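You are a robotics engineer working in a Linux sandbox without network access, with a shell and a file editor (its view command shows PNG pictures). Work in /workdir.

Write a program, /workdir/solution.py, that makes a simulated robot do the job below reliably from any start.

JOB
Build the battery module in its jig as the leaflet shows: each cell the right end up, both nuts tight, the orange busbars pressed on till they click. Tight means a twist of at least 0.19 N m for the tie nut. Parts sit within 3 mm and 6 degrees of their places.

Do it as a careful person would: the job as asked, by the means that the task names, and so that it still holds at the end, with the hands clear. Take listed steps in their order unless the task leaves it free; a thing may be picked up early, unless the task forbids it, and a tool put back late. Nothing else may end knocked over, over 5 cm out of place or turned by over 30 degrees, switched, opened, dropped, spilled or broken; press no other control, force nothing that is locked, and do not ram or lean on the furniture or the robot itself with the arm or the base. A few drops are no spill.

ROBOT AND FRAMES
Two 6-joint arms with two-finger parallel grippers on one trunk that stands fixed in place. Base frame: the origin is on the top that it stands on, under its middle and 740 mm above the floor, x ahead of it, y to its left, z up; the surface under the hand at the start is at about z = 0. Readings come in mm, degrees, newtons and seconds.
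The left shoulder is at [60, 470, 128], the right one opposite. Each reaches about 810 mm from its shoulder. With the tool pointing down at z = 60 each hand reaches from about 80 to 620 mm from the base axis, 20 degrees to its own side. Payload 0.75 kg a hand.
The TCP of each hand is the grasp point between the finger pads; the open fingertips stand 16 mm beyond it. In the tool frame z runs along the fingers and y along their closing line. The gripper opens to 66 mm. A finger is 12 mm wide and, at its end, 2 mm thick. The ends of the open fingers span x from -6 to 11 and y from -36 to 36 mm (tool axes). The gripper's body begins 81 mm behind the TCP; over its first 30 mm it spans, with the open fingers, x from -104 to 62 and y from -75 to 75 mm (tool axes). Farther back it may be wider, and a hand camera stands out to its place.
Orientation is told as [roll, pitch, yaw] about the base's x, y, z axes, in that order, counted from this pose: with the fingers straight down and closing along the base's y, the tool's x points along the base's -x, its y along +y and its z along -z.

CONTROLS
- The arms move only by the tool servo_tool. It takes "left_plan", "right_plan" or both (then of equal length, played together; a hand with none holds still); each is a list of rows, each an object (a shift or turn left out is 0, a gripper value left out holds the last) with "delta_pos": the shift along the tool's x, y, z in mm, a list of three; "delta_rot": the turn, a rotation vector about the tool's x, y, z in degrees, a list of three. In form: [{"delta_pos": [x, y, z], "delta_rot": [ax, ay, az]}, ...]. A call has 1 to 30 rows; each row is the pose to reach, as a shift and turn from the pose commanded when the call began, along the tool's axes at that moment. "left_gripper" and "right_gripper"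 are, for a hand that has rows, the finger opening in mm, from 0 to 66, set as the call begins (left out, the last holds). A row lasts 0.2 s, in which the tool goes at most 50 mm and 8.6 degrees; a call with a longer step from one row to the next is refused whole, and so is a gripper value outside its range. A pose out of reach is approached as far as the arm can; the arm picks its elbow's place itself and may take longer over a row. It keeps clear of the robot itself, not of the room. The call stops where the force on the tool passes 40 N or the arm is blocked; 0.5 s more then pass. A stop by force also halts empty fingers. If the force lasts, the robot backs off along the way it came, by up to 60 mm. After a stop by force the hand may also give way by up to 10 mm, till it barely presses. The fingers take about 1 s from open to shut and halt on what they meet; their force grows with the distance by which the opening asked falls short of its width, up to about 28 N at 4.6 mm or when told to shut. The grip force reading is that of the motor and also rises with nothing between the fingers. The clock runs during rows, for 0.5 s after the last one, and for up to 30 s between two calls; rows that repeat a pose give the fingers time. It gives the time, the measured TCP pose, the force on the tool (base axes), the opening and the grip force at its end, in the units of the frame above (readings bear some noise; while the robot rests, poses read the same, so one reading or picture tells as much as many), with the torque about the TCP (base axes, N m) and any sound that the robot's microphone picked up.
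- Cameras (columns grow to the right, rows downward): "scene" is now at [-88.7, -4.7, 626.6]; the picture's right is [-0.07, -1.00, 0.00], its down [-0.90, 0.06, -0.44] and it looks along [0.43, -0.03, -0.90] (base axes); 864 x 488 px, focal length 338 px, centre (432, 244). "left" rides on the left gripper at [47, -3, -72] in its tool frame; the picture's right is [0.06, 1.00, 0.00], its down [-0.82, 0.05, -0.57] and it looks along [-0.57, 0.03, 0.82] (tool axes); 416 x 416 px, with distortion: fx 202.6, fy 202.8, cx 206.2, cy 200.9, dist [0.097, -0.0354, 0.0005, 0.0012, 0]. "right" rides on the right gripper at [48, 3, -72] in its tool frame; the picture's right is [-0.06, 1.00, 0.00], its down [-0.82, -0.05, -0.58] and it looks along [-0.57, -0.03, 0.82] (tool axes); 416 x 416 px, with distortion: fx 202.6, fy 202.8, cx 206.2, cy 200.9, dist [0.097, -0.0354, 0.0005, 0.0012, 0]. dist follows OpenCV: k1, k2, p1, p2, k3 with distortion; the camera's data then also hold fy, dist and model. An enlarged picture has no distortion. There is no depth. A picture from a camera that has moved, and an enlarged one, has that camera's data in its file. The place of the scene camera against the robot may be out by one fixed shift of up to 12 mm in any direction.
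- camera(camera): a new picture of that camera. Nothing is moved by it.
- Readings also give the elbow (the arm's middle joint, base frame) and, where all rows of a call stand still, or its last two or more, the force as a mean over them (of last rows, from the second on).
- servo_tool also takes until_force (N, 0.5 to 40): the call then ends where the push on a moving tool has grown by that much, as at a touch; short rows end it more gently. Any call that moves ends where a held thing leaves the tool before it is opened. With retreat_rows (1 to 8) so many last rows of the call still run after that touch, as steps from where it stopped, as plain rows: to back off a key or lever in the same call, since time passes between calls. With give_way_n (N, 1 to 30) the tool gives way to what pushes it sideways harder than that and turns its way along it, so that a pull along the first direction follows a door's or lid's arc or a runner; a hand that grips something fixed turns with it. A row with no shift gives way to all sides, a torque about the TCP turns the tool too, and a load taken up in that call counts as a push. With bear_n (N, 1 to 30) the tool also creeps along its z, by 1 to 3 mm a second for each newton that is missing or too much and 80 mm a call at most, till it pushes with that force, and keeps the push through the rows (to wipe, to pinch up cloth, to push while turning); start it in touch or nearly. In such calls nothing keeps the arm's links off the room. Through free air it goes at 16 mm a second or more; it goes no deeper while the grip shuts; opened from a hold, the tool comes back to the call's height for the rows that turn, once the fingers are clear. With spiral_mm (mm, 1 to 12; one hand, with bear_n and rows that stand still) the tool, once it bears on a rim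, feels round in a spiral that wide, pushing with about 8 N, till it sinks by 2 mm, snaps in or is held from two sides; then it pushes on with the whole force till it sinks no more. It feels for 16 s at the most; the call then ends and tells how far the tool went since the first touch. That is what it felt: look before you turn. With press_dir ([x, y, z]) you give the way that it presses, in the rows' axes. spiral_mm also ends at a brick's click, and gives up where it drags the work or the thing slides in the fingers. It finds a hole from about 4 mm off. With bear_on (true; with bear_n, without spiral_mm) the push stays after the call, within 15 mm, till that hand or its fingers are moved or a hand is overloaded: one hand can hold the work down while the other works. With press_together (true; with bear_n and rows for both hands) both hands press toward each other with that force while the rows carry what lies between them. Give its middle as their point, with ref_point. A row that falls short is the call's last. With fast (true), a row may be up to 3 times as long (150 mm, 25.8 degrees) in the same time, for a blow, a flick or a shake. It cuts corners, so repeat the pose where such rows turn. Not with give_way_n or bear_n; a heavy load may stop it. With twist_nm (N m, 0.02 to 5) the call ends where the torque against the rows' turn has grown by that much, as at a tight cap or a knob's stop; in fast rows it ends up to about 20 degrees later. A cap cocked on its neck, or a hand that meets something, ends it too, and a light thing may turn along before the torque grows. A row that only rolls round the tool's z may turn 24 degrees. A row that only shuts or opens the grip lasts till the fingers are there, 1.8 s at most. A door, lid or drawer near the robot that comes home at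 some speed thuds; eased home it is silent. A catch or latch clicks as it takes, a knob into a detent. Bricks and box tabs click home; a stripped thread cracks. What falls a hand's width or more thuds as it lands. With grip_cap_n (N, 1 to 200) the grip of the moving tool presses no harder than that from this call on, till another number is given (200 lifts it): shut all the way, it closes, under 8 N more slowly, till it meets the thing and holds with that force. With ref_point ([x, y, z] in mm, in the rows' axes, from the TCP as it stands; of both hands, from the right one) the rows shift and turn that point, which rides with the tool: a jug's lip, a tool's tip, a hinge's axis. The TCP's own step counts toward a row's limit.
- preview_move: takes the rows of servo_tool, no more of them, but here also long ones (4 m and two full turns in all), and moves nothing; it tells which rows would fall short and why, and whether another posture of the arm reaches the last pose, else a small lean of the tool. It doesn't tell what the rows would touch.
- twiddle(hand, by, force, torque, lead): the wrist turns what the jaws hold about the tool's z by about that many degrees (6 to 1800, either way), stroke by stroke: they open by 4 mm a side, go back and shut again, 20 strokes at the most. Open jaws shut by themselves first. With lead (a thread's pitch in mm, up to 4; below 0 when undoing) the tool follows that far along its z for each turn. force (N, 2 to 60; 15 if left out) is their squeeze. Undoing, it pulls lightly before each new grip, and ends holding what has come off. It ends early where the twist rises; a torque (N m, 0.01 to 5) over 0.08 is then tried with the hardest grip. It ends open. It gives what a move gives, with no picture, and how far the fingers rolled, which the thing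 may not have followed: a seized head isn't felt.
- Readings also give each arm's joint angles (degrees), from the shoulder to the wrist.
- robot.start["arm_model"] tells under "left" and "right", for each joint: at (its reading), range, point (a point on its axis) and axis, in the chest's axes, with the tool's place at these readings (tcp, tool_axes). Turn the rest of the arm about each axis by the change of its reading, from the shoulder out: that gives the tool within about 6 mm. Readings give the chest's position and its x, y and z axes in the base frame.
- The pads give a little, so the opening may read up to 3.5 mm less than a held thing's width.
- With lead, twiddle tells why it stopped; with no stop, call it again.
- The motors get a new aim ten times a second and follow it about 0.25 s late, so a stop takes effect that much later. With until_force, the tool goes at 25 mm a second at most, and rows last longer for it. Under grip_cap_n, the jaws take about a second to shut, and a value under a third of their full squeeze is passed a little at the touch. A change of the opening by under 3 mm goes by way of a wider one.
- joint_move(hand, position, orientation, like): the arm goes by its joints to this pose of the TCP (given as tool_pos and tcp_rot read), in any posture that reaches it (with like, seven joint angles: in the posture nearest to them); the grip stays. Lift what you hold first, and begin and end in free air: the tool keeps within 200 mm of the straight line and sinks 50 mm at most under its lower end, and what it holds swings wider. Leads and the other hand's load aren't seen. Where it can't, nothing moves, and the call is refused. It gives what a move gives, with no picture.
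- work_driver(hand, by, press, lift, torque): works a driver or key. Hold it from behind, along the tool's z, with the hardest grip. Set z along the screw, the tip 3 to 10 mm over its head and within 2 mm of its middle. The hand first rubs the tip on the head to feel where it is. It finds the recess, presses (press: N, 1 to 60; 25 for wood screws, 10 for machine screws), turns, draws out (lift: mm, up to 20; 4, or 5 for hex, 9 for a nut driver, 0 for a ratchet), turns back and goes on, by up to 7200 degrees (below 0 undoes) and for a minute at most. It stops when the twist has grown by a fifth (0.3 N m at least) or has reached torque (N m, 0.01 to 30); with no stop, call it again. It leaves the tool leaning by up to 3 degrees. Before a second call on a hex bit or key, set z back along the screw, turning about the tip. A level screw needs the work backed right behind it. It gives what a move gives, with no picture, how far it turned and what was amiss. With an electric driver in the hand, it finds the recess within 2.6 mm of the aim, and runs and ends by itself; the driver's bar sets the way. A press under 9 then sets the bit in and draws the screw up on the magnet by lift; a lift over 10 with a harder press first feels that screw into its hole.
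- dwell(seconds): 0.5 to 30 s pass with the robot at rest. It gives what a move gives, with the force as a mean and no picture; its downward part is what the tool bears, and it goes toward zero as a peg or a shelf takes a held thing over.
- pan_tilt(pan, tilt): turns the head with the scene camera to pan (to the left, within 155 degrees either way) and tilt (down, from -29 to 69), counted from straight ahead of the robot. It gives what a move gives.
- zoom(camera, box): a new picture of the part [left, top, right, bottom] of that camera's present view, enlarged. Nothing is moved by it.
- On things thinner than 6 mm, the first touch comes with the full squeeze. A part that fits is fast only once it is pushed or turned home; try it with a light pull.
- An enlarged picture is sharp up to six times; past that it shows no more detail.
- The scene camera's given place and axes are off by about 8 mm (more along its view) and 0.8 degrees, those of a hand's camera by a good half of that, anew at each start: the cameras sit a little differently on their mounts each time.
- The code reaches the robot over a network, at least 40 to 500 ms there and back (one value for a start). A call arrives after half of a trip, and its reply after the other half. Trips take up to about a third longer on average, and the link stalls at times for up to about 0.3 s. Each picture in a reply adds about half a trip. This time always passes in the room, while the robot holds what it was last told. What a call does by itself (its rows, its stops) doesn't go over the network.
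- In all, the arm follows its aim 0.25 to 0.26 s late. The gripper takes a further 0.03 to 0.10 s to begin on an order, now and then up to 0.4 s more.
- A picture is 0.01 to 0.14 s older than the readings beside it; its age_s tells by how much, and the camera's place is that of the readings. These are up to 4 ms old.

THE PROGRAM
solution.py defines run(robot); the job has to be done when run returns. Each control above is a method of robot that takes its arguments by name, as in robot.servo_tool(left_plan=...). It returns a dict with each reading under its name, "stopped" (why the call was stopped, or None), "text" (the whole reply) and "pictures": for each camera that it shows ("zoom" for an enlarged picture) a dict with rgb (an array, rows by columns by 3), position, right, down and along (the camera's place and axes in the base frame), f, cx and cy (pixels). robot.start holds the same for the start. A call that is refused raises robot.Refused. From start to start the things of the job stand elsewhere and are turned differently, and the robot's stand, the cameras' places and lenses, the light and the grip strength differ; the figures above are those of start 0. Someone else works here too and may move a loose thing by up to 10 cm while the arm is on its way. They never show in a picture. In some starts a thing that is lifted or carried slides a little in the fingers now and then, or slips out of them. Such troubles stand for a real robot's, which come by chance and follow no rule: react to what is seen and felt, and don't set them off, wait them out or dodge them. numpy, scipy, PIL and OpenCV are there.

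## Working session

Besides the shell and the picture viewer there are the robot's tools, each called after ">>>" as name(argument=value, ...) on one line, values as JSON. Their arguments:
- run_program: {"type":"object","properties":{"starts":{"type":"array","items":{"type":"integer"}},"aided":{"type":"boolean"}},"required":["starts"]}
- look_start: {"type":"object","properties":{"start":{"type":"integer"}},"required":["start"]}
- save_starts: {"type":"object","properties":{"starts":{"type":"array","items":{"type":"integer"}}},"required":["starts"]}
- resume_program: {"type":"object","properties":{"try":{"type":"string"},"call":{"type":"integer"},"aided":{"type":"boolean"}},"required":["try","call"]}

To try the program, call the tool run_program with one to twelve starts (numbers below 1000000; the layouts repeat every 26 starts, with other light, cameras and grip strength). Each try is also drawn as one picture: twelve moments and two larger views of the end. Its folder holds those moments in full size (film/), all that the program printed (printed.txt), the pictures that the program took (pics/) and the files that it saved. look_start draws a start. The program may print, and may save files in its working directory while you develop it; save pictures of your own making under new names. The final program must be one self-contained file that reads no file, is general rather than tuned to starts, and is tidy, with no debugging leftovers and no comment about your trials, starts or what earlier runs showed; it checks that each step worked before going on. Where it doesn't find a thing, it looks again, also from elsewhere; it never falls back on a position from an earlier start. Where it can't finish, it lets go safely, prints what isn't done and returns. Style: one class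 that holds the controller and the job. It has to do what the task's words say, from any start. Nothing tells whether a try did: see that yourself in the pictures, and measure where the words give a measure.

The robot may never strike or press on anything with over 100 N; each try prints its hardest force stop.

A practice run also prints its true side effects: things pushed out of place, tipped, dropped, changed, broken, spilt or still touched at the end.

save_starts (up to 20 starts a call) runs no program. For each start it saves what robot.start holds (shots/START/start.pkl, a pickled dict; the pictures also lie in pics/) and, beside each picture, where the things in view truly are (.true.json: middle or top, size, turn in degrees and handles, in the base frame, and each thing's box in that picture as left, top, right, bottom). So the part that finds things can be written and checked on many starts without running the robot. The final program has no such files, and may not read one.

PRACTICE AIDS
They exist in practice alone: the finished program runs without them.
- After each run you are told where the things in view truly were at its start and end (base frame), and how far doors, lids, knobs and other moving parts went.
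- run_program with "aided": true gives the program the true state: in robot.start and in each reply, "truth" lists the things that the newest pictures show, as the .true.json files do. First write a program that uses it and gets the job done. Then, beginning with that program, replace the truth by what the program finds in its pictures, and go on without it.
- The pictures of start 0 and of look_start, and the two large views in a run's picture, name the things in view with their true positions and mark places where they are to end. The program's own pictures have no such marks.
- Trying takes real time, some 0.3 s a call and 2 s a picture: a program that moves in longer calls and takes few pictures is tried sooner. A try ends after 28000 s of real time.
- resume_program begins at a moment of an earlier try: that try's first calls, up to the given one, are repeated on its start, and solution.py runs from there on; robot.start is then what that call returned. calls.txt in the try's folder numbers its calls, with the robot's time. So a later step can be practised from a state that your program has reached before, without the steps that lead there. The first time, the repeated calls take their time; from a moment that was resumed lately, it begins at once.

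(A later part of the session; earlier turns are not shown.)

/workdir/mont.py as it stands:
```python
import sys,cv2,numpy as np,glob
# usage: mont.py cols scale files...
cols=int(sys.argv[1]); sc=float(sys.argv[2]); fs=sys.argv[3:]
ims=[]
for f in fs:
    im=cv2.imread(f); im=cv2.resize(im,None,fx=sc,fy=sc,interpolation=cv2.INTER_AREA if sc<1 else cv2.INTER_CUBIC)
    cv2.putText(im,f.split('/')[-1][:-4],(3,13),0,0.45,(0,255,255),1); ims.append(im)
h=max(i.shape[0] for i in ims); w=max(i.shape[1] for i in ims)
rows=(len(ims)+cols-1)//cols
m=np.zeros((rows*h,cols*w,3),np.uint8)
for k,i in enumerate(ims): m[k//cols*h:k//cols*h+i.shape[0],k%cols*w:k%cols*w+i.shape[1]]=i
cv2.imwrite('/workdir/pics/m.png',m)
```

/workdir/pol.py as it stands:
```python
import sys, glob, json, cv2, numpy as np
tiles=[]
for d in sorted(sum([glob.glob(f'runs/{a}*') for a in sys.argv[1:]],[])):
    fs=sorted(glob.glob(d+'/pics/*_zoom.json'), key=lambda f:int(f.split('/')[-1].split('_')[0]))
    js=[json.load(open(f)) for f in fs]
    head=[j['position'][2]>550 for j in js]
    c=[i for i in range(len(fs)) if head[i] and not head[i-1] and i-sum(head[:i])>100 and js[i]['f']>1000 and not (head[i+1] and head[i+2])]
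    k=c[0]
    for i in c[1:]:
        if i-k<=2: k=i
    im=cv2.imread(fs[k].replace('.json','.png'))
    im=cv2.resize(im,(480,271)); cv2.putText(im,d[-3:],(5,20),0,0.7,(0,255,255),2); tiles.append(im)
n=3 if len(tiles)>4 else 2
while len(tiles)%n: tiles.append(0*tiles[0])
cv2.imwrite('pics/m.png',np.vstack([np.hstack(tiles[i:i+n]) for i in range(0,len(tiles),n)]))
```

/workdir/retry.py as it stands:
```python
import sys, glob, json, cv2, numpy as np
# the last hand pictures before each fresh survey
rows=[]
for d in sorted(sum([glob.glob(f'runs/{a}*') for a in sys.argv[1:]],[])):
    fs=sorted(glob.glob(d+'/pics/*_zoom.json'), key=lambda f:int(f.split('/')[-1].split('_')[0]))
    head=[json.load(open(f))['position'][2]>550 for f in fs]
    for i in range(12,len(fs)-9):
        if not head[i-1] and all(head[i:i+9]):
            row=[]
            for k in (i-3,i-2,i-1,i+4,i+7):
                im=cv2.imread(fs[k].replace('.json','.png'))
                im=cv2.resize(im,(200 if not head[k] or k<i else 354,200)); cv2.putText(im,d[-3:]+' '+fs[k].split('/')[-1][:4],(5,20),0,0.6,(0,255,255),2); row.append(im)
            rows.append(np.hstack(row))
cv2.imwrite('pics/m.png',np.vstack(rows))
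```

View /workdir/pics/m1.png

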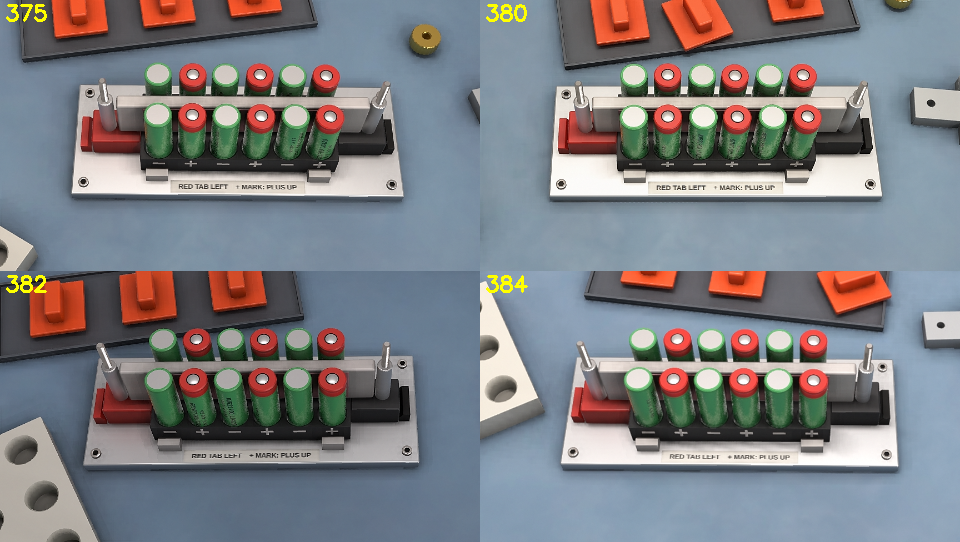

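View /workdir/pics/m.png

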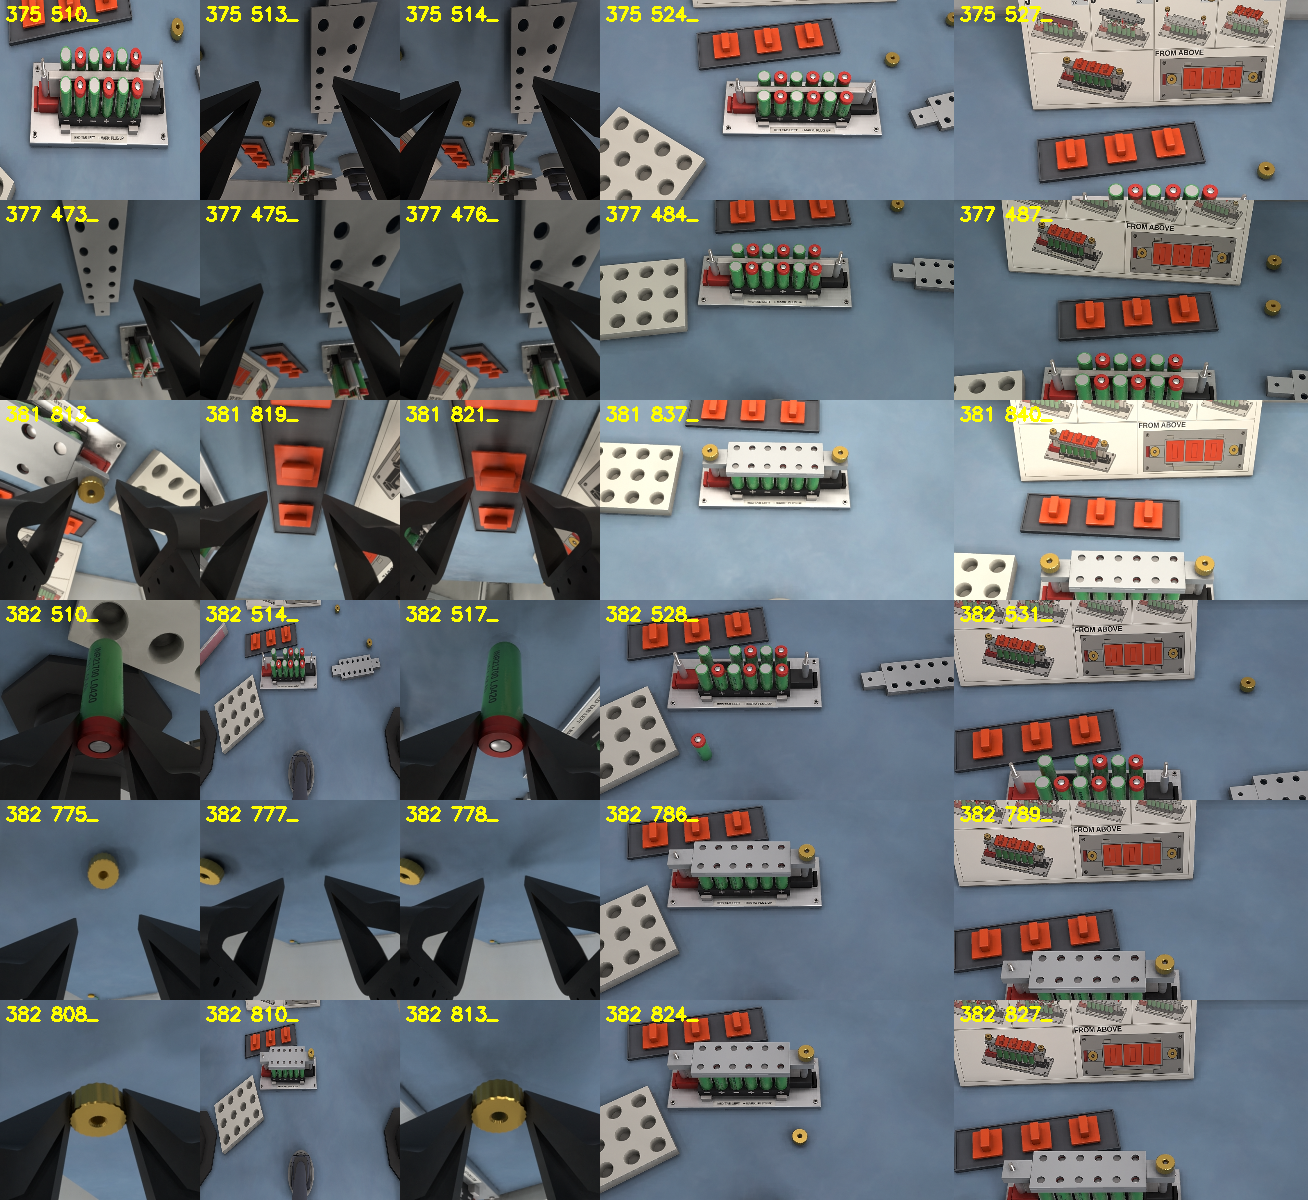

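>>> run_program(starts=[387,388,413,414,415,1001,2003,3005,4007,5009,6011,7013])

```text
start 387: the program ran to its end; ended at 1500 s after 854 calls; force stops 0; side effects: none; picture: runs/071_start387/film.png
truly, at the start (base frame, mm): lower cell holder middle [238.0, -288.0, 47.0], turned -59.0 degrees; cooling plate middle [467.0, 426.0, 21.0], turned 110.0 degrees; upper cell holder middle [379.0, -282.0, 7.0], turned 93.0 degrees; module cell middle [222.0, 289.0, 39.0], turned -63.0 degrees; module cell middle [161.0, 308.0, 39.0], turned -16.0 degrees; module cell middle [201.0, 229.0, 39.0], turned 31.0 degrees; module cell middle [243.0, 349.0, 39.0], turned 78.0 degrees; module cell middle [303.0, 232.0, 39.0], turned 125.0 degrees; module cell middle [221.0, 190.0, 39.0], turned 172.0 degrees; module cell middle [262.0, 211.0, 39.0], turned -141.0 degrees; module cell middle [181.0, 269.0, 39.0], turned -94.0 degrees; module cell middle [242.0, 250.0, 39.0], turned -47.0 degrees; module cell middle [263.0, 310.0, 39.0], turned 0.0 degrees; module cell middle [202.0, 329.0, 39.0], turned 47.0 degrees; module cell middle [283.0, 271.0, 39.0], turned 94.0 degrees; insulated busbar middle [406.0, 180.0, 17.0], turned -84.0 degrees
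truly, at the end (base frame, mm): lower cell holder middle [272.0, 10.0, 57.0], turned -90.0 degrees; cooling plate middle [272.0, 10.0, 53.0], turned 90.0 degrees; upper cell holder middle [272.0, 10.0, 82.0], turned 90.0 degrees; module cell middle [290.0, 49.0, 49.0], turned -132.0 degrees; module cell middle [291.0, -29.0, 49.0], turned 34.0 degrees; module cell middle [254.0, -29.0, 49.0], turned 81.0 degrees; module cell middle [254.0, -55.0, 49.0], turned 128.0 degrees; module cell middle [255.0, 23.0, 49.0], turned 146.0 degrees; module cell middle [254.0, 75.0, 49.0], turned 148.0 degrees; module cell middle [254.0, 50.0, 49.0], turned -85.0 degrees; module cell middle [254.0, -3.0, 49.0], turned 145.0 degrees; insulated busbar middle [272.0, -42.0, 97.0], turned -90.0 degrees; insulated busbar middle [273.0, 62.0, 97.0], turned -90.0 degrees; insulated busbar middle [272.0, 10.0, 97.0], turned 90.0 degrees; tie nut middle [272.0, -96.0, 97.0], turned 86.0 degrees; tie nut middle [272.0, 116.0, 97.0], turned -65.0 degrees
The module is built.

start 388: the program ran to its end; ended at 1402 s after 868 calls; force stops 0; side effects: none; picture: runs/071_start388/film.png
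truly, at the start (base frame, mm): lower cell holder middle [251.0, -278.0, 47.0], turned -98.0 degrees; cooling plate middle [507.0, 377.0, 21.0], turned 89.0 degrees; upper cell holder middle [512.0, -328.0, 7.0], turned -177.0 degrees; module cell middle [196.0, 288.0, 39.0], turned -121.0 degrees; module cell middle [179.0, 350.0, 39.0], turned -74.0 degrees; module cell middle [134.0, 274.0, 39.0], turned -27.0 degrees; module cell middle [258.0, 303.0, 39.0], turned 20.0 degrees; module cell middle [191.0, 189.0, 39.0], turned 67.0 degrees; module cell middle [112.0, 236.0, 39.0], turned 114.0 degrees; module cell middle [151.0, 213.0, 39.0], turned 161.0 degrees; module cell middle [157.0, 312.0, 39.0], turned -152.0 degrees; module cell middle [174.0, 250.0, 39.0], turned -105.0 degrees; module cell middle [236.0, 265.0, 39.0], turned -58.0 degrees; module cell middle [219.0, 326.0, 39.0], turned -11.0 degrees; module cell middle [213.0, 227.0, 39.0], turned 36.0 degrees; insulated busbar middle [423.0, 137.0, 17.0], turned -84.0 degrees
truly, at the end (base frame, mm): lower cell holder middle [272.0, 10.0, 57.0], turned -90.0 degrees; cooling plate middle [271.0, 10.0, 53.0], turned 90.0 degrees; upper cell holder middle [272.0, 10.0, 82.0], turned -90.0 degrees; module cell middle [254.0, 75.0, 49.0], turned 49.0 degrees; module cell middle [254.0, -3.0, 49.0], turned 164.0 degrees; module cell middle [254.0, -29.0, 49.0], turned 117.0 degrees; module cell middle [254.0, 23.0, 49.0], turned 26.0 degrees; module cell middle [254.0, 50.0, 49.0], turned -123.0 degrees; module cell middle [254.0, -55.0, 49.0], turned -136.0 degrees; insulated busbar middle [272.0, -42.0, 97.0], turned -90.0 degrees; insulated busbar middle [272.0, 62.0, 97.0], turned -90.0 degrees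; insulated busbar middle [272.0, 10.0, 97.0], turned -90.0 degrees; tie nut middle [272.0, -96.0, 97.0], turned -39.0 degrees; tie nut middle [271.0, 116.0, 97.0], turned -1.0 degrees; graded cell tray middle [185.0, 270.0, 12.0], turned -121.0 degrees
The module is built.

start 413: the program ran to its end; ended at 1749 s after 967 calls; force stops 0; side effects: none; picture: runs/071_start413/film.png
truly, at the start (base frame, mm): lower cell holder middle [238.0, -288.0, 47.0], turned -59.0 degrees; cooling plate middle [467.0, 426.0, 21.0], turned 110.0 degrees; upper cell holder middle [379.0, -282.0, 7.0], turned 93.0 degrees; module cell middle [222.0, 289.0, 39.0], turned -63.0 degrees; module cell middle [161.0, 308.0, 39.0], turned -16.0 degrees; module cell middle [201.0, 229.0, 39.0], turned 31.0 degrees; module cell middle [243.0, 349.0, 39.0], turned 78.0 degrees; module cell middle [303.0, 232.0, 39.0], turned 125.0 degrees; module cell middle [221.0, 190.0, 39.0], turned 172.0 degrees; module cell middle [262.0, 211.0, 39.0], turned -141.0 degrees; module cell middle [181.0, 269.0, 39.0], turned -94.0 degrees; module cell middle [242.0, 250.0, 39.0], turned -47.0 degrees; module cell middle [263.0, 310.0, 39.0], turned 0.0 degrees; module cell middle [202.0, 329.0, 39.0], turned 47.0 degrees; module cell middle [283.0, 271.0, 39.0], turned 94.0 degrees; insulated busbar middle [406.0, 180.0, 17.0], turned -84.0 degrees
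truly, at the end (base frame, mm): lower cell holder middle [272.0, 10.0, 57.0], turned -90.0 degrees; cooling plate middle [272.0, 10.0, 53.0], turned 90.0 degrees; upper cell holder middle [272.0, 10.0, 82.0], turned -90.0 degrees; module cell middle [290.0, 23.0, 49.0], turned 51.0 degrees; module cell middle [290.0, -56.0, 49.0], turned -120.0 degrees; module cell middle [290.0, 49.0, 49.0], turned -132.0 degrees; module cell middle [290.0, -30.0, 49.0], turned 35.0 degrees; module cell middle [254.0, -29.0, 49.0], turned 79.0 degrees; module cell middle [254.0, -55.0, 49.0], turned 125.0 degrees; module cell middle [290.0, -3.0, 49.0], turned 76.0 degrees; module cell middle [254.0, 23.0, 49.0], turned 142.0 degrees; module cell middle [255.0, 76.0, 49.0], turned 149.0 degrees; module cell middle [255.0, 50.0, 49.0], turned -145.0 degrees; module cell middle [254.0, -3.0, 49.0], turned 143.0 degrees; insulated busbar middle [272.0, -42.0, 97.0], turned -90.0 degrees; insulated busbar middle [272.0, 62.0, 97.0], turned -90.0 degrees
Trouble with a plus-up cell: it was set down and needs a new look.
Trouble with the upper holder: it has slipped out of the hand.
Trouble with a tie nut: it is not where it was seen.
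The module is built.

start 414: the program ran to its end; ended at 1723 s after 905 calls; force stops 0; side effects: none; picture: runs/071_start414/film.png
truly, at the start (base frame, mm): lower cell holder middle [251.0, -278.0, 47.0], turned -98.0 degrees; cooling plate middle [507.0, 377.0, 21.0], turned 89.0 degrees; upper cell holder middle [512.0, -328.0, 7.0], turned -177.0 degrees; module cell middle [196.0, 288.0, 39.0], turned -121.0 degrees; module cell middle [179.0, 350.0, 39.0], turned -74.0 degrees; module cell middle [134.0, 274.0, 39.0], turned -27.0 degrees; module cell middle [258.0, 303.0, 39.0], turned 20.0 degrees; module cell middle [191.0, 189.0, 39.0], turned 67.0 degrees; module cell middle [112.0, 236.0, 39.0], turned 114.0 degrees; module cell middle [151.0, 213.0, 39.0], turned 161.0 degrees; module cell middle [157.0, 312.0, 39.0], turned -152.0 degrees; module cell middle [174.0, 250.0, 39.0], turned -105.0 degrees; module cell middle [236.0, 265.0, 39.0], turned -58.0 degrees; module cell middle [219.0, 326.0, 39.0], turned -11.0 degrees; module cell middle [213.0, 227.0, 39.0], turned 36.0 degrees; insulated busbar middle [423.0, 137.0, 17.0], turned -84.0 degrees
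truly, at the end (base frame, mm): lower cell holder middle [272.0, 10.0, 57.0], turned -90.0 degrees; cooling plate middle [272.0, 10.0, 53.0], turned 90.0 degrees; upper cell holder middle [272.0, 10.0, 82.0], turned -90.0 degrees; module cell middle [254.0, 75.0, 49.0], turned 49.0 degrees; module cell middle [254.0, -3.0, 49.0], turned 100.0 degrees; module cell middle [290.0, -2.0, 49.0], turned 128.0 degrees; module cell middle [254.0, -29.0, 49.0], turned -43.0 degrees; module cell middle [254.0, -55.0, 49.0], turned -71.0 degrees; module cell middle [254.0, 23.0, 49.0], turned 26.0 degrees; module cell middle [290.0, -29.0, 49.0], turned 112.0 degrees; module cell middle [254.0, 50.0, 49.0], turned -111.0 degrees; module cell middle [290.0, -55.0, 49.0], turned -97.0 degrees; insulated busbar middle [272.0, -42.0, 97.0], turned -90.0 degrees; insulated busbar middle [272.0, 62.0, 97.0], turned -90.0 degrees; insulated busbar middle [272.0, 10.0, 97.0], turned -90.0 degrees; tie nut middle [272.0, -96.0, 97.0], turned -43.0 degrees
Trouble with a minus-up cell: it was set down and needs a new look.
Trouble with a plus-up cell: it was set down and needs a new look.
Trouble with a tie nut: it is not where it was seen.
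The module is built.

start 415: the program ran to its end; ended at 1679 s after 897 calls; force stops 0; side effects: none; picture: runs/071_start415/film.png
truly, at the start (base frame, mm): lower cell holder middle [32.0, -239.0, 47.0], turned 108.0 degrees; cooling plate middle [-18.0, 193.0, 21.0], turned 132.0 degrees; upper cell holder middle [201.0, -329.0, 7.0], turned -98.0 degrees; module cell middle [286.0, 235.0, 39.0], turned -89.0 degrees; module cell middle [239.0, 277.0, 39.0], turned -42.0 degrees; module cell middle [241.0, 189.0, 39.0], turned 5.0 degrees; module cell middle [331.0, 280.0, 39.0], turned 52.0 degrees; module cell middle [334.0, 148.0, 39.0], turned 99.0 degrees; module cell middle [242.0, 145.0, 39.0], turned 146.0 degrees; module cell middle [288.0, 147.0, 39.0], turned -167.0 degrees; module cell middle [240.0, 233.0, 39.0], turned -120.0 degrees; module cell middle [287.0, 191.0, 39.0], turned -73.0 degrees; module cell middle [332.0, 236.0, 39.0], turned -26.0 degrees; module cell middle [285.0, 278.0, 39.0], turned 21.0 degrees; module cell middle [333.0, 192.0, 39.0], turned 68.0 degrees; insulated busbar middle [323.0, 42.0, 17.0], turned -95.0 degrees
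truly, at the end (base frame, mm): lower cell holder middle [172.0, -40.0, 57.0], turned -90.0 degrees; cooling plate middle [172.0, -40.0, 53.0], turned -90.0 degrees; upper cell holder middle [172.0, -40.0, 82.0], turned -90.0 degrees; module cell middle [190.0, -27.0, 49.0], turned 180.0 degrees; module cell middle [154.0, 25.0, 49.0], turned 62.0 degrees; module cell middle [189.0, -105.0, 49.0], turned 35.0 degrees; module cell middle [190.0, -1.0, 49.0], turned -37.0 degrees; module cell middle [190.0, -79.0, 49.0], turned 9.0 degrees; module cell middle [154.0, -79.0, 49.0], turned 57.0 degrees; module cell middle [154.0, -105.0, 49.0], turned 102.0 degrees; module cell middle [154.0, -53.0, 49.0], turned -69.0 degrees; module cell middle [154.0, -27.0, 49.0], turned -163.0 degrees; module cell middle [190.0, 25.0, 49.0], turned -117.0 degrees; module cell middle [154.0, -1.0, 49.0], turned -129.0 degrees; module cell middle [190.0, -53.0, 49.0], turned -24.0 degrees; insulated busbar middle [172.0, -92.0, 97.0], turned -91.0 degrees
Trouble with a tie nut: it is not in the hand.
Trouble with a tie nut: it was set down and needs a new look.
The module is built.

start 1001: the program ran to its end; ended at 1397 s after 952 calls; force stops 0; side effects: none; picture: runs/071_start1001/film.png
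truly, at the start (base frame, mm): lower cell holder middle [209.0, -351.0, 47.0], turned -93.0 degrees; cooling plate middle [326.0, 452.0, 21.0], turned -129.0 degrees; upper cell holder middle [343.0, -305.0, 7.0], turned -97.0 degrees; module cell middle [226.0, 279.0, 39.0], turned -82.0 degrees; module cell middle [174.0, 317.0, 39.0], turned -35.0 degrees; module cell middle [186.0, 229.0, 39.0], turned 12.0 degrees; module cell middle [266.0, 329.0, 39.0], turned 59.0 degrees; module cell middle [283.0, 198.0, 39.0], turned 106.0 degrees; module cell middle [192.0, 186.0, 39.0], turned 153.0 degrees; module cell middle [237.0, 192.0, 39.0], turned -160.0 degrees; module cell middle [180.0, 273.0, 39.0], turned -113.0 degrees; module cell middle [231.0, 235.0, 39.0], turned -66.0 degrees; module cell middle [271.0, 285.0, 39.0], turned -19.0 degrees; module cell middle [220.0, 323.0, 39.0], turned 28.0 degrees; module cell middle [277.0, 241.0, 39.0], turned 75.0 degrees; insulated busbar middle [428.0, 79.0, 17.0], turned -84.0 degrees
truly, at the end (base frame, mm): lower cell holder middle [272.0, 10.0, 57.0], turned -90.0 degrees; cooling plate middle [272.0, 10.0, 53.0], turned 90.0 degrees; upper cell holder middle [272.0, 10.0, 82.0], turned -90.0 degrees; module cell middle [254.0, 75.0, 49.0], turned 86.0 degrees; module cell middle [254.0, -3.0, 49.0], turned -179.0 degrees; module cell middle [290.0, 49.0, 49.0], turned -151.0 degrees; module cell middle [290.0, -29.0, 49.0], turned 15.0 degrees; module cell middle [254.0, -29.0, 49.0], turned 63.0 degrees; module cell middle [254.0, -55.0, 49.0], turned -130.0 degrees; module cell middle [254.0, 23.0, 49.0], turned 145.0 degrees; module cell middle [290.0, 23.0, 49.0], turned 147.0 degrees; module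 cell middle [254.0, 49.0, 49.0], turned 144.0 degrees; module cell middle [290.0, -55.0, 49.0], turned -36.0 degrees; insulated busbar middle [272.0, 62.0, 97.0], turned -90.0 degrees; insulated busbar middle [272.0, 10.0, 97.0], turned -90.0 degrees; insulated busbar middle [272.0, -42.0, 97.0], turned -90.0 degrees
Trouble with the cooling plate: it is not in the hand.
The module is built.

start 2003: the program ran to its end; ended at 1247 s after 773 calls; force stops 0; side effects: none; picture: runs/071_start2003/film.png
truly, at the start (base frame, mm): lower cell holder middle [86.0, -235.0, 47.0], turned -106.0 degrees; cooling plate middle [115.0, 138.0, 21.0], turned -82.0 degrees; upper cell holder middle [308.0, -268.0, 7.0], turned 109.0 degrees; module cell middle [397.0, 362.0, 39.0], turned -77.0 degrees; module cell middle [342.0, 395.0, 39.0], turned -30.0 degrees; module cell middle [362.0, 309.0, 39.0], turned 17.0 degrees; module cell middle [432.0, 415.0, 39.0], turned 64.0 degrees; module cell middle [461.0, 287.0, 39.0], turned 111.0 degrees; module cell middle [372.0, 266.0, 39.0], turned 158.0 degrees; module cell middle [416.0, 276.0, 39.0], turned -155.0 degrees; module cell middle [352.0, 352.0, 39.0], turned -108.0 degrees; module cell middle [406.0, 319.0, 39.0], turned -61.0 degrees; module cell middle [441.0, 372.0, 39.0], turned -14.0 degrees; module cell middle [387.0, 405.0, 39.0], turned 33.0 degrees; module cell middle [451.0, 329.0, 39.0], turned 80.0 degrees; insulated busbar middle [408.0, 143.0, 17.0], turned -91.0 degrees
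truly, at the end (base frame, mm): lower cell holder middle [272.0, 60.0, 57.0], turned -90.0 degrees; cooling plate middle [272.0, 59.0, 53.0], turned -90.0 degrees; upper cell holder middle [272.0, 60.0, 82.0], turned 90.0 degrees; module cell middle [291.0, 72.0, 49.0], turned -166.0 degrees; module cell middle [255.0, 125.0, 49.0], turned 20.0 degrees; module cell middle [290.0, -6.0, 49.0], turned -73.0 degrees; module cell middle [291.0, 98.0, 49.0], turned -25.0 degrees; module cell middle [290.0, 20.0, 49.0], turned 21.0 degrees; module cell middle [254.0, 20.0, 49.0], turned 68.0 degrees; module cell middle [254.0, -6.0, 49.0], turned 115.0 degrees; module cell middle [255.0, 47.0, 49.0], turned -99.0 degrees; module cell middle [254.0, 72.0, 49.0], turned -151.0 degrees; module cell middle [291.0, 124.0, 49.0], turned -103.0 degrees; module cell middle [254.0, 98.0, 49.0], turned -58.0 degrees; module cell middle [290.0, 47.0, 49.0], turned -12.0 degrees; insulated busbar middle [273.0, 112.0, 97.0], turned -90.0 degrees
The module is built.

start 3005: the program ran to its end; ended at 1393 s after 786 calls; force stops 0; side effects: none; picture: runs/071_start3005/film.png
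truly, at the start (base frame, mm): lower cell holder middle [112.0, -114.0, 47.0], turned -84.0 degrees; cooling plate middle [501.0, 278.0, 21.0], turned -58.0 degrees; upper cell holder middle [262.0, -355.0, 7.0], turned -71.0 degrees; module cell middle [300.0, 285.0, 39.0], turned -67.0 degrees; module cell middle [241.0, 308.0, 39.0], turned -20.0 degrees; module cell middle [275.0, 227.0, 39.0], turned 27.0 degrees; module cell middle [326.0, 344.0, 39.0], turned 74.0 degrees; module cell middle [377.0, 222.0, 39.0], turned 121.0 degrees; module cell middle [292.0, 186.0, 39.0], turned 168.0 degrees; module cell middle [334.0, 204.0, 39.0], turned -145.0 degrees; module cell middle [258.0, 268.0, 39.0], turned -98.0 degrees; module cell middle [317.0, 245.0, 39.0], turned -51.0 degrees; module cell middle [343.0, 303.0, 39.0], turned -4.0 degrees; module cell middle [283.0, 326.0, 39.0], turned 43.0 degrees; module cell middle [360.0, 263.0, 39.0], turned 90.0 degrees; insulated busbar middle [421.0, 56.0, 17.0], turned -88.0 degrees
truly, at the end (base frame, mm): lower cell holder middle [272.0, -40.0, 57.0], turned -90.0 degrees; cooling plate middle [271.0, -39.0, 53.0], turned -90.0 degrees; upper cell holder middle [272.0, -40.0, 82.0], turned -90.0 degrees; module cell middle [290.0, -27.0, 49.0], turned 124.0 degrees; module cell middle [254.0, 25.0, 49.0], turned 90.0 degrees; module cell middle [289.0, -105.0, 49.0], turned -84.0 degrees; module cell middle [290.0, -1.0, 49.0], turned -138.0 degrees; module cell middle [290.0, -79.0, 49.0], turned 31.0 degrees; module cell middle [254.0, -79.0, 49.0], turned 78.0 degrees; module cell middle [254.0, -104.0, 49.0], turned 124.0 degrees; module cell middle [254.0, -52.0, 49.0], turned 74.0 degrees; module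 cell middle [254.0, -27.0, 49.0], turned -143.0 degrees; module cell middle [290.0, 25.0, 49.0], turned 8.0 degrees; module cell middle [254.0, -1.0, 49.0], turned 132.0 degrees; module cell middle [290.0, -53.0, 49.0], turned 0.0 degrees; insulated busbar middle [272.0, 12.0, 97.0], turned -90.0 degrees
The module is built.

start 4007: the program ran to its end; ended at 1400 s after 802 calls; force stops 0; side effects: none; picture: runs/071_start4007/film.png
truly, at the start (base frame, mm): lower cell holder middle [171.0, -234.0, 47.0], turned 95.0 degrees; cooling plate middle [308.0, 568.0, 21.0], turned 146.0 degrees; upper cell holder middle [312.0, -359.0, 7.0], turned -89.0 degrees; module cell middle [342.0, 345.0, 39.0], turned -61.0 degrees; module cell middle [280.0, 361.0, 39.0], turned -14.0 degrees; module cell middle [323.0, 284.0, 39.0], turned 33.0 degrees; module cell middle [360.0, 406.0, 39.0], turned 80.0 degrees; module cell middle [425.0, 291.0, 39.0], turned 127.0 degrees; module cell middle [344.0, 246.0, 39.0], turned 174.0 degrees; module cell middle [384.0, 268.0, 39.0], turned -139.0 degrees; module cell middle [301.0, 323.0, 39.0], turned -92.0 degrees; module cell middle [363.0, 307.0, 39.0], turned -45.0 degrees; module cell middle [382.0, 368.0, 39.0], turned 2.0 degrees; module cell middle [320.0, 384.0, 39.0], turned 49.0 degrees; module cell middle [403.0, 329.0, 39.0], turned 96.0 degrees; insulated busbar middle [399.0, 112.0, 17.0], turned -83.0 degrees
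truly, at the end (base frame, mm): lower cell holder middle [272.0, 60.0, 57.0], turned -90.0 degrees; cooling plate middle [273.0, 61.0, 53.0], turned -90.0 degrees; upper cell holder middle [273.0, 60.0, 82.0], turned -90.0 degrees; module cell middle [290.0, 73.0, 49.0], turned 147.0 degrees; module cell middle [254.0, 125.0, 49.0], turned 77.0 degrees; module cell middle [255.0, -5.0, 49.0], turned -77.0 degrees; module cell middle [290.0, 99.0, 49.0], turned 90.0 degrees; module cell middle [254.0, 73.0, 49.0], turned 37.0 degrees; module cell middle [255.0, 21.0, 49.0], turned 84.0 degrees; module cell middle [291.0, -5.0, 49.0], turned 132.0 degrees; module cell middle [254.0, 47.0, 49.0], turned 58.0 degrees; module cell middle [291.0, 21.0, 49.0], turned -133.0 degrees; module cell middle [290.0, 125.0, 49.0], turned -87.0 degrees; module cell middle [254.0, 99.0, 49.0], turned 179.0 degrees; module cell middle [291.0, 47.0, 49.0], turned 8.0 degrees; insulated busbar middle [272.0, 112.0, 97.0], turned -90.0 degrees
The module is built.

start 5009: the program ran to its end; ended at 1329 s after 864 calls; force stops 0; side effects: none; picture: runs/071_start5009/film.png
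truly, at the start (base frame, mm): lower cell holder middle [129.0, -249.0, 47.0], turned -116.0 degrees; cooling plate middle [431.0, 331.0, 21.0], turned -105.0 degrees; upper cell holder middle [325.0, -330.0, 7.0], turned -93.0 degrees; module cell middle [277.0, 303.0, 39.0], turned -92.0 degrees; module cell middle [233.0, 349.0, 39.0], turned -45.0 degrees; module cell middle [229.0, 261.0, 39.0], turned 2.0 degrees; module cell middle [325.0, 345.0, 39.0], turned 49.0 degrees; module cell middle [320.0, 213.0, 39.0], turned 96.0 degrees; module cell middle [228.0, 217.0, 39.0], turned 143.0 degrees; module cell middle [274.0, 215.0, 39.0], turned -170.0 degrees; module cell middle [231.0, 305.0, 39.0], turned -123.0 degrees; module cell middle [275.0, 259.0, 39.0], turned -76.0 degrees; module cell middle [323.0, 301.0, 39.0], turned -29.0 degrees; module cell middle [279.0, 347.0, 39.0], turned 18.0 degrees; module cell middle [321.0, 257.0, 39.0], turned 65.0 degrees; insulated busbar middle [442.0, 135.0, 17.0], turned -93.0 degrees
truly, at the end (base frame, mm): lower cell holder middle [272.0, 10.0, 57.0], turned -90.0 degrees; cooling plate middle [272.0, 10.0, 53.0], turned -90.0 degrees; upper cell holder middle [272.0, 10.0, 82.0], turned -90.0 degrees; module cell middle [291.0, 23.0, 49.0], turned 58.0 degrees; module cell middle [291.0, 75.0, 49.0], turned 167.0 degrees; module cell middle [254.0, -3.0, 49.0], turned 173.0 degrees; module cell middle [290.0, 48.0, 49.0], turned -143.0 degrees; module cell middle [290.0, -30.0, 49.0], turned 6.0 degrees; module cell middle [254.0, -30.0, 49.0], turned 14.0 degrees; module cell middle [254.0, -56.0, 49.0], turned 100.0 degrees; module cell middle [290.0, -4.0, 49.0], turned -13.0 degrees; module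 cell middle [254.0, 23.0, 49.0], turned 129.0 degrees; module cell middle [254.0, 75.0, 49.0], turned 0.0 degrees; module cell middle [254.0, 49.0, 49.0], turned 168.0 degrees; module cell middle [290.0, -56.0, 49.0], turned -45.0 degrees; insulated busbar middle [272.0, -42.0, 97.0], turned -90.0 degrees
Trouble with a minus-up cell: it was set down and needs a new look.
Trouble with the upper holder: it is not where it was seen.
The module is built.

start 6011: the program ran to its end; ended at 1443 s after 869 calls; force stops 0; side effects: none; picture: runs/071_start6011/film.png
truly, at the start (base frame, mm): lower cell holder middle [131.0, -293.0, 47.0], turned 142.0 degrees; cooling plate middle [524.0, 340.0, 21.0], turned 129.0 degrees; upper cell holder middle [326.0, -263.0, 7.0], turned -80.0 degrees; module cell middle [270.0, 346.0, 39.0], turned -92.0 degrees; module cell middle [225.0, 391.0, 39.0], turned -45.0 degrees; module cell middle [222.0, 303.0, 39.0], turned 2.0 degrees; module cell middle [317.0, 388.0, 39.0], turned 49.0 degrees; module cell middle [313.0, 256.0, 39.0], turned 96.0 degrees; module cell middle [221.0, 259.0, 39.0], turned 143.0 degrees; module cell middle [267.0, 258.0, 39.0], turned -170.0 degrees; module cell middle [224.0, 347.0, 39.0], turned -123.0 degrees; module cell middle [268.0, 302.0, 39.0], turned -76.0 degrees; module cell middle [316.0, 344.0, 39.0], turned -29.0 degrees; module cell middle [271.0, 390.0, 39.0], turned 18.0 degrees; module cell middle [314.0, 300.0, 39.0], turned 65.0 degrees; insulated busbar middle [389.0, 131.0, 17.0], turned -84.0 degrees
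truly, at the end (base frame, mm): lower cell holder middle [272.0, 60.0, 57.0], turned -90.0 degrees; cooling plate middle [271.0, 60.0, 53.0], turned 90.0 degrees; upper cell holder middle [272.0, 60.0, 82.0], turned -90.0 degrees; module cell middle [254.0, 124.0, 49.0], turned 57.0 degrees; module cell middle [254.0, 46.0, 49.0], turned 113.0 degrees; module cell middle [290.0, 99.0, 49.0], turned 138.0 degrees; module cell middle [290.0, 21.0, 49.0], turned 7.0 degrees; module cell middle [254.0, 20.0, 49.0], turned -47.0 degrees; module cell middle [254.0, -6.0, 49.0], turned -100.0 degrees; module cell middle [254.0, 73.0, 49.0], turned 32.0 degrees; module cell middle [290.0, 73.0, 49.0], turned 121.0 degrees; module cell middle [253.0, 99.0, 49.0], turned 106.0 degrees; module cell middle [290.0, -6.0, 49.0], turned -86.0 degrees; insulated busbar middle [272.0, 112.0, 97.0], turned -90.0 degrees; insulated busbar middle [272.0, 60.0, 97.0], turned -90.0 degrees; insulated busbar middle [272.0, 8.0, 97.0], turned -90.0 degrees
The module is built.

start 7013: the program ran to its end; ended at 1490 s after 847 calls; force stops 0; side effects: none; picture: runs/071_start7013/film.png
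truly, at the start (base frame, mm): lower cell holder middle [132.0, -241.0, 47.0], turned 139.0 degrees; cooling plate middle [312.0, 398.0, 21.0], turned 1.0 degrees; upper cell holder middle [349.0, -281.0, 7.0], turned -85.0 degrees; module cell middle [204.0, 256.0, 39.0], turned -124.0 degrees; module cell middle [190.0, 318.0, 39.0], turned -77.0 degrees; module cell middle [141.0, 245.0, 39.0], turned -30.0 degrees; module cell middle [266.0, 267.0, 39.0], turned 17.0 degrees; module cell middle [193.0, 157.0, 39.0], turned 64.0 degrees; module cell middle [117.0, 208.0, 39.0], turned 111.0 degrees; module cell middle [155.0, 183.0, 39.0], turned 158.0 degrees; module cell middle [166.0, 281.0, 39.0], turned -155.0 degrees; module cell middle [179.0, 219.0, 39.0], turned -108.0 degrees; module cell middle [242.0, 230.0, 39.0], turned -61.0 degrees; module cell middle [228.0, 292.0, 39.0], turned -14.0 degrees; module cell middle [218.0, 194.0, 39.0], turned 33.0 degrees; insulated busbar middle [410.0, 164.0, 17.0], turned -78.0 degrees
truly, at the end (base frame, mm): lower cell holder middle [272.0, 10.0, 57.0], turned -90.0 degrees; cooling plate middle [272.0, 11.0, 53.0], turned 90.0 degrees; upper cell holder middle [272.0, 10.0, 82.0], turned -90.0 degrees; module cell middle [290.0, 23.0, 49.0], turned 46.0 degrees; module cell middle [254.0, -3.0, 49.0], turned -153.0 degrees; module cell middle [254.0, -29.0, 49.0], turned 95.0 degrees; module cell middle [254.0, 75.0, 49.0], turned -58.0 degrees; module cell middle [254.0, 23.0, 49.0], turned 21.0 degrees; module cell middle [290.0, -29.0, 49.0], turned 10.0 degrees; module cell middle [254.0, 49.0, 49.0], turned 96.0 degrees; module cell middle [254.0, -55.0, 49.0], turned -57.0 degrees; insulated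 busbar middle [272.0, -42.0, 97.0], turned -90.0 degrees; insulated busbar middle [272.0, 62.0, 97.0], turned -90.0 degrees; insulated busbar middle [272.0, 10.0, 97.0], turned 90.0 degrees; tie nut middle [273.0, -96.0, 97.0], turned -38.0 degrees; tie nut middle [272.0, 116.0, 97.0], turned 112.0 degrees
Trouble with a minus-up cell: it was set down and needs a new look.
The module is built.
```

```bash
cd /workdir && python mont.py 3 0.62 runs/071_start*/film/11_* && cp pics/m.png pics/m1.png && python pol.py 071 && cp pics/m.png pics/m2.png && sed -i "s/d\[-3:\]/d.split('start')[1]/; s/(200 if not head\[k\] or k<i else 354,200)/(150 if k<i else 266,150)/" retry.py && python retry.py 071
```

```text
(no output)
```

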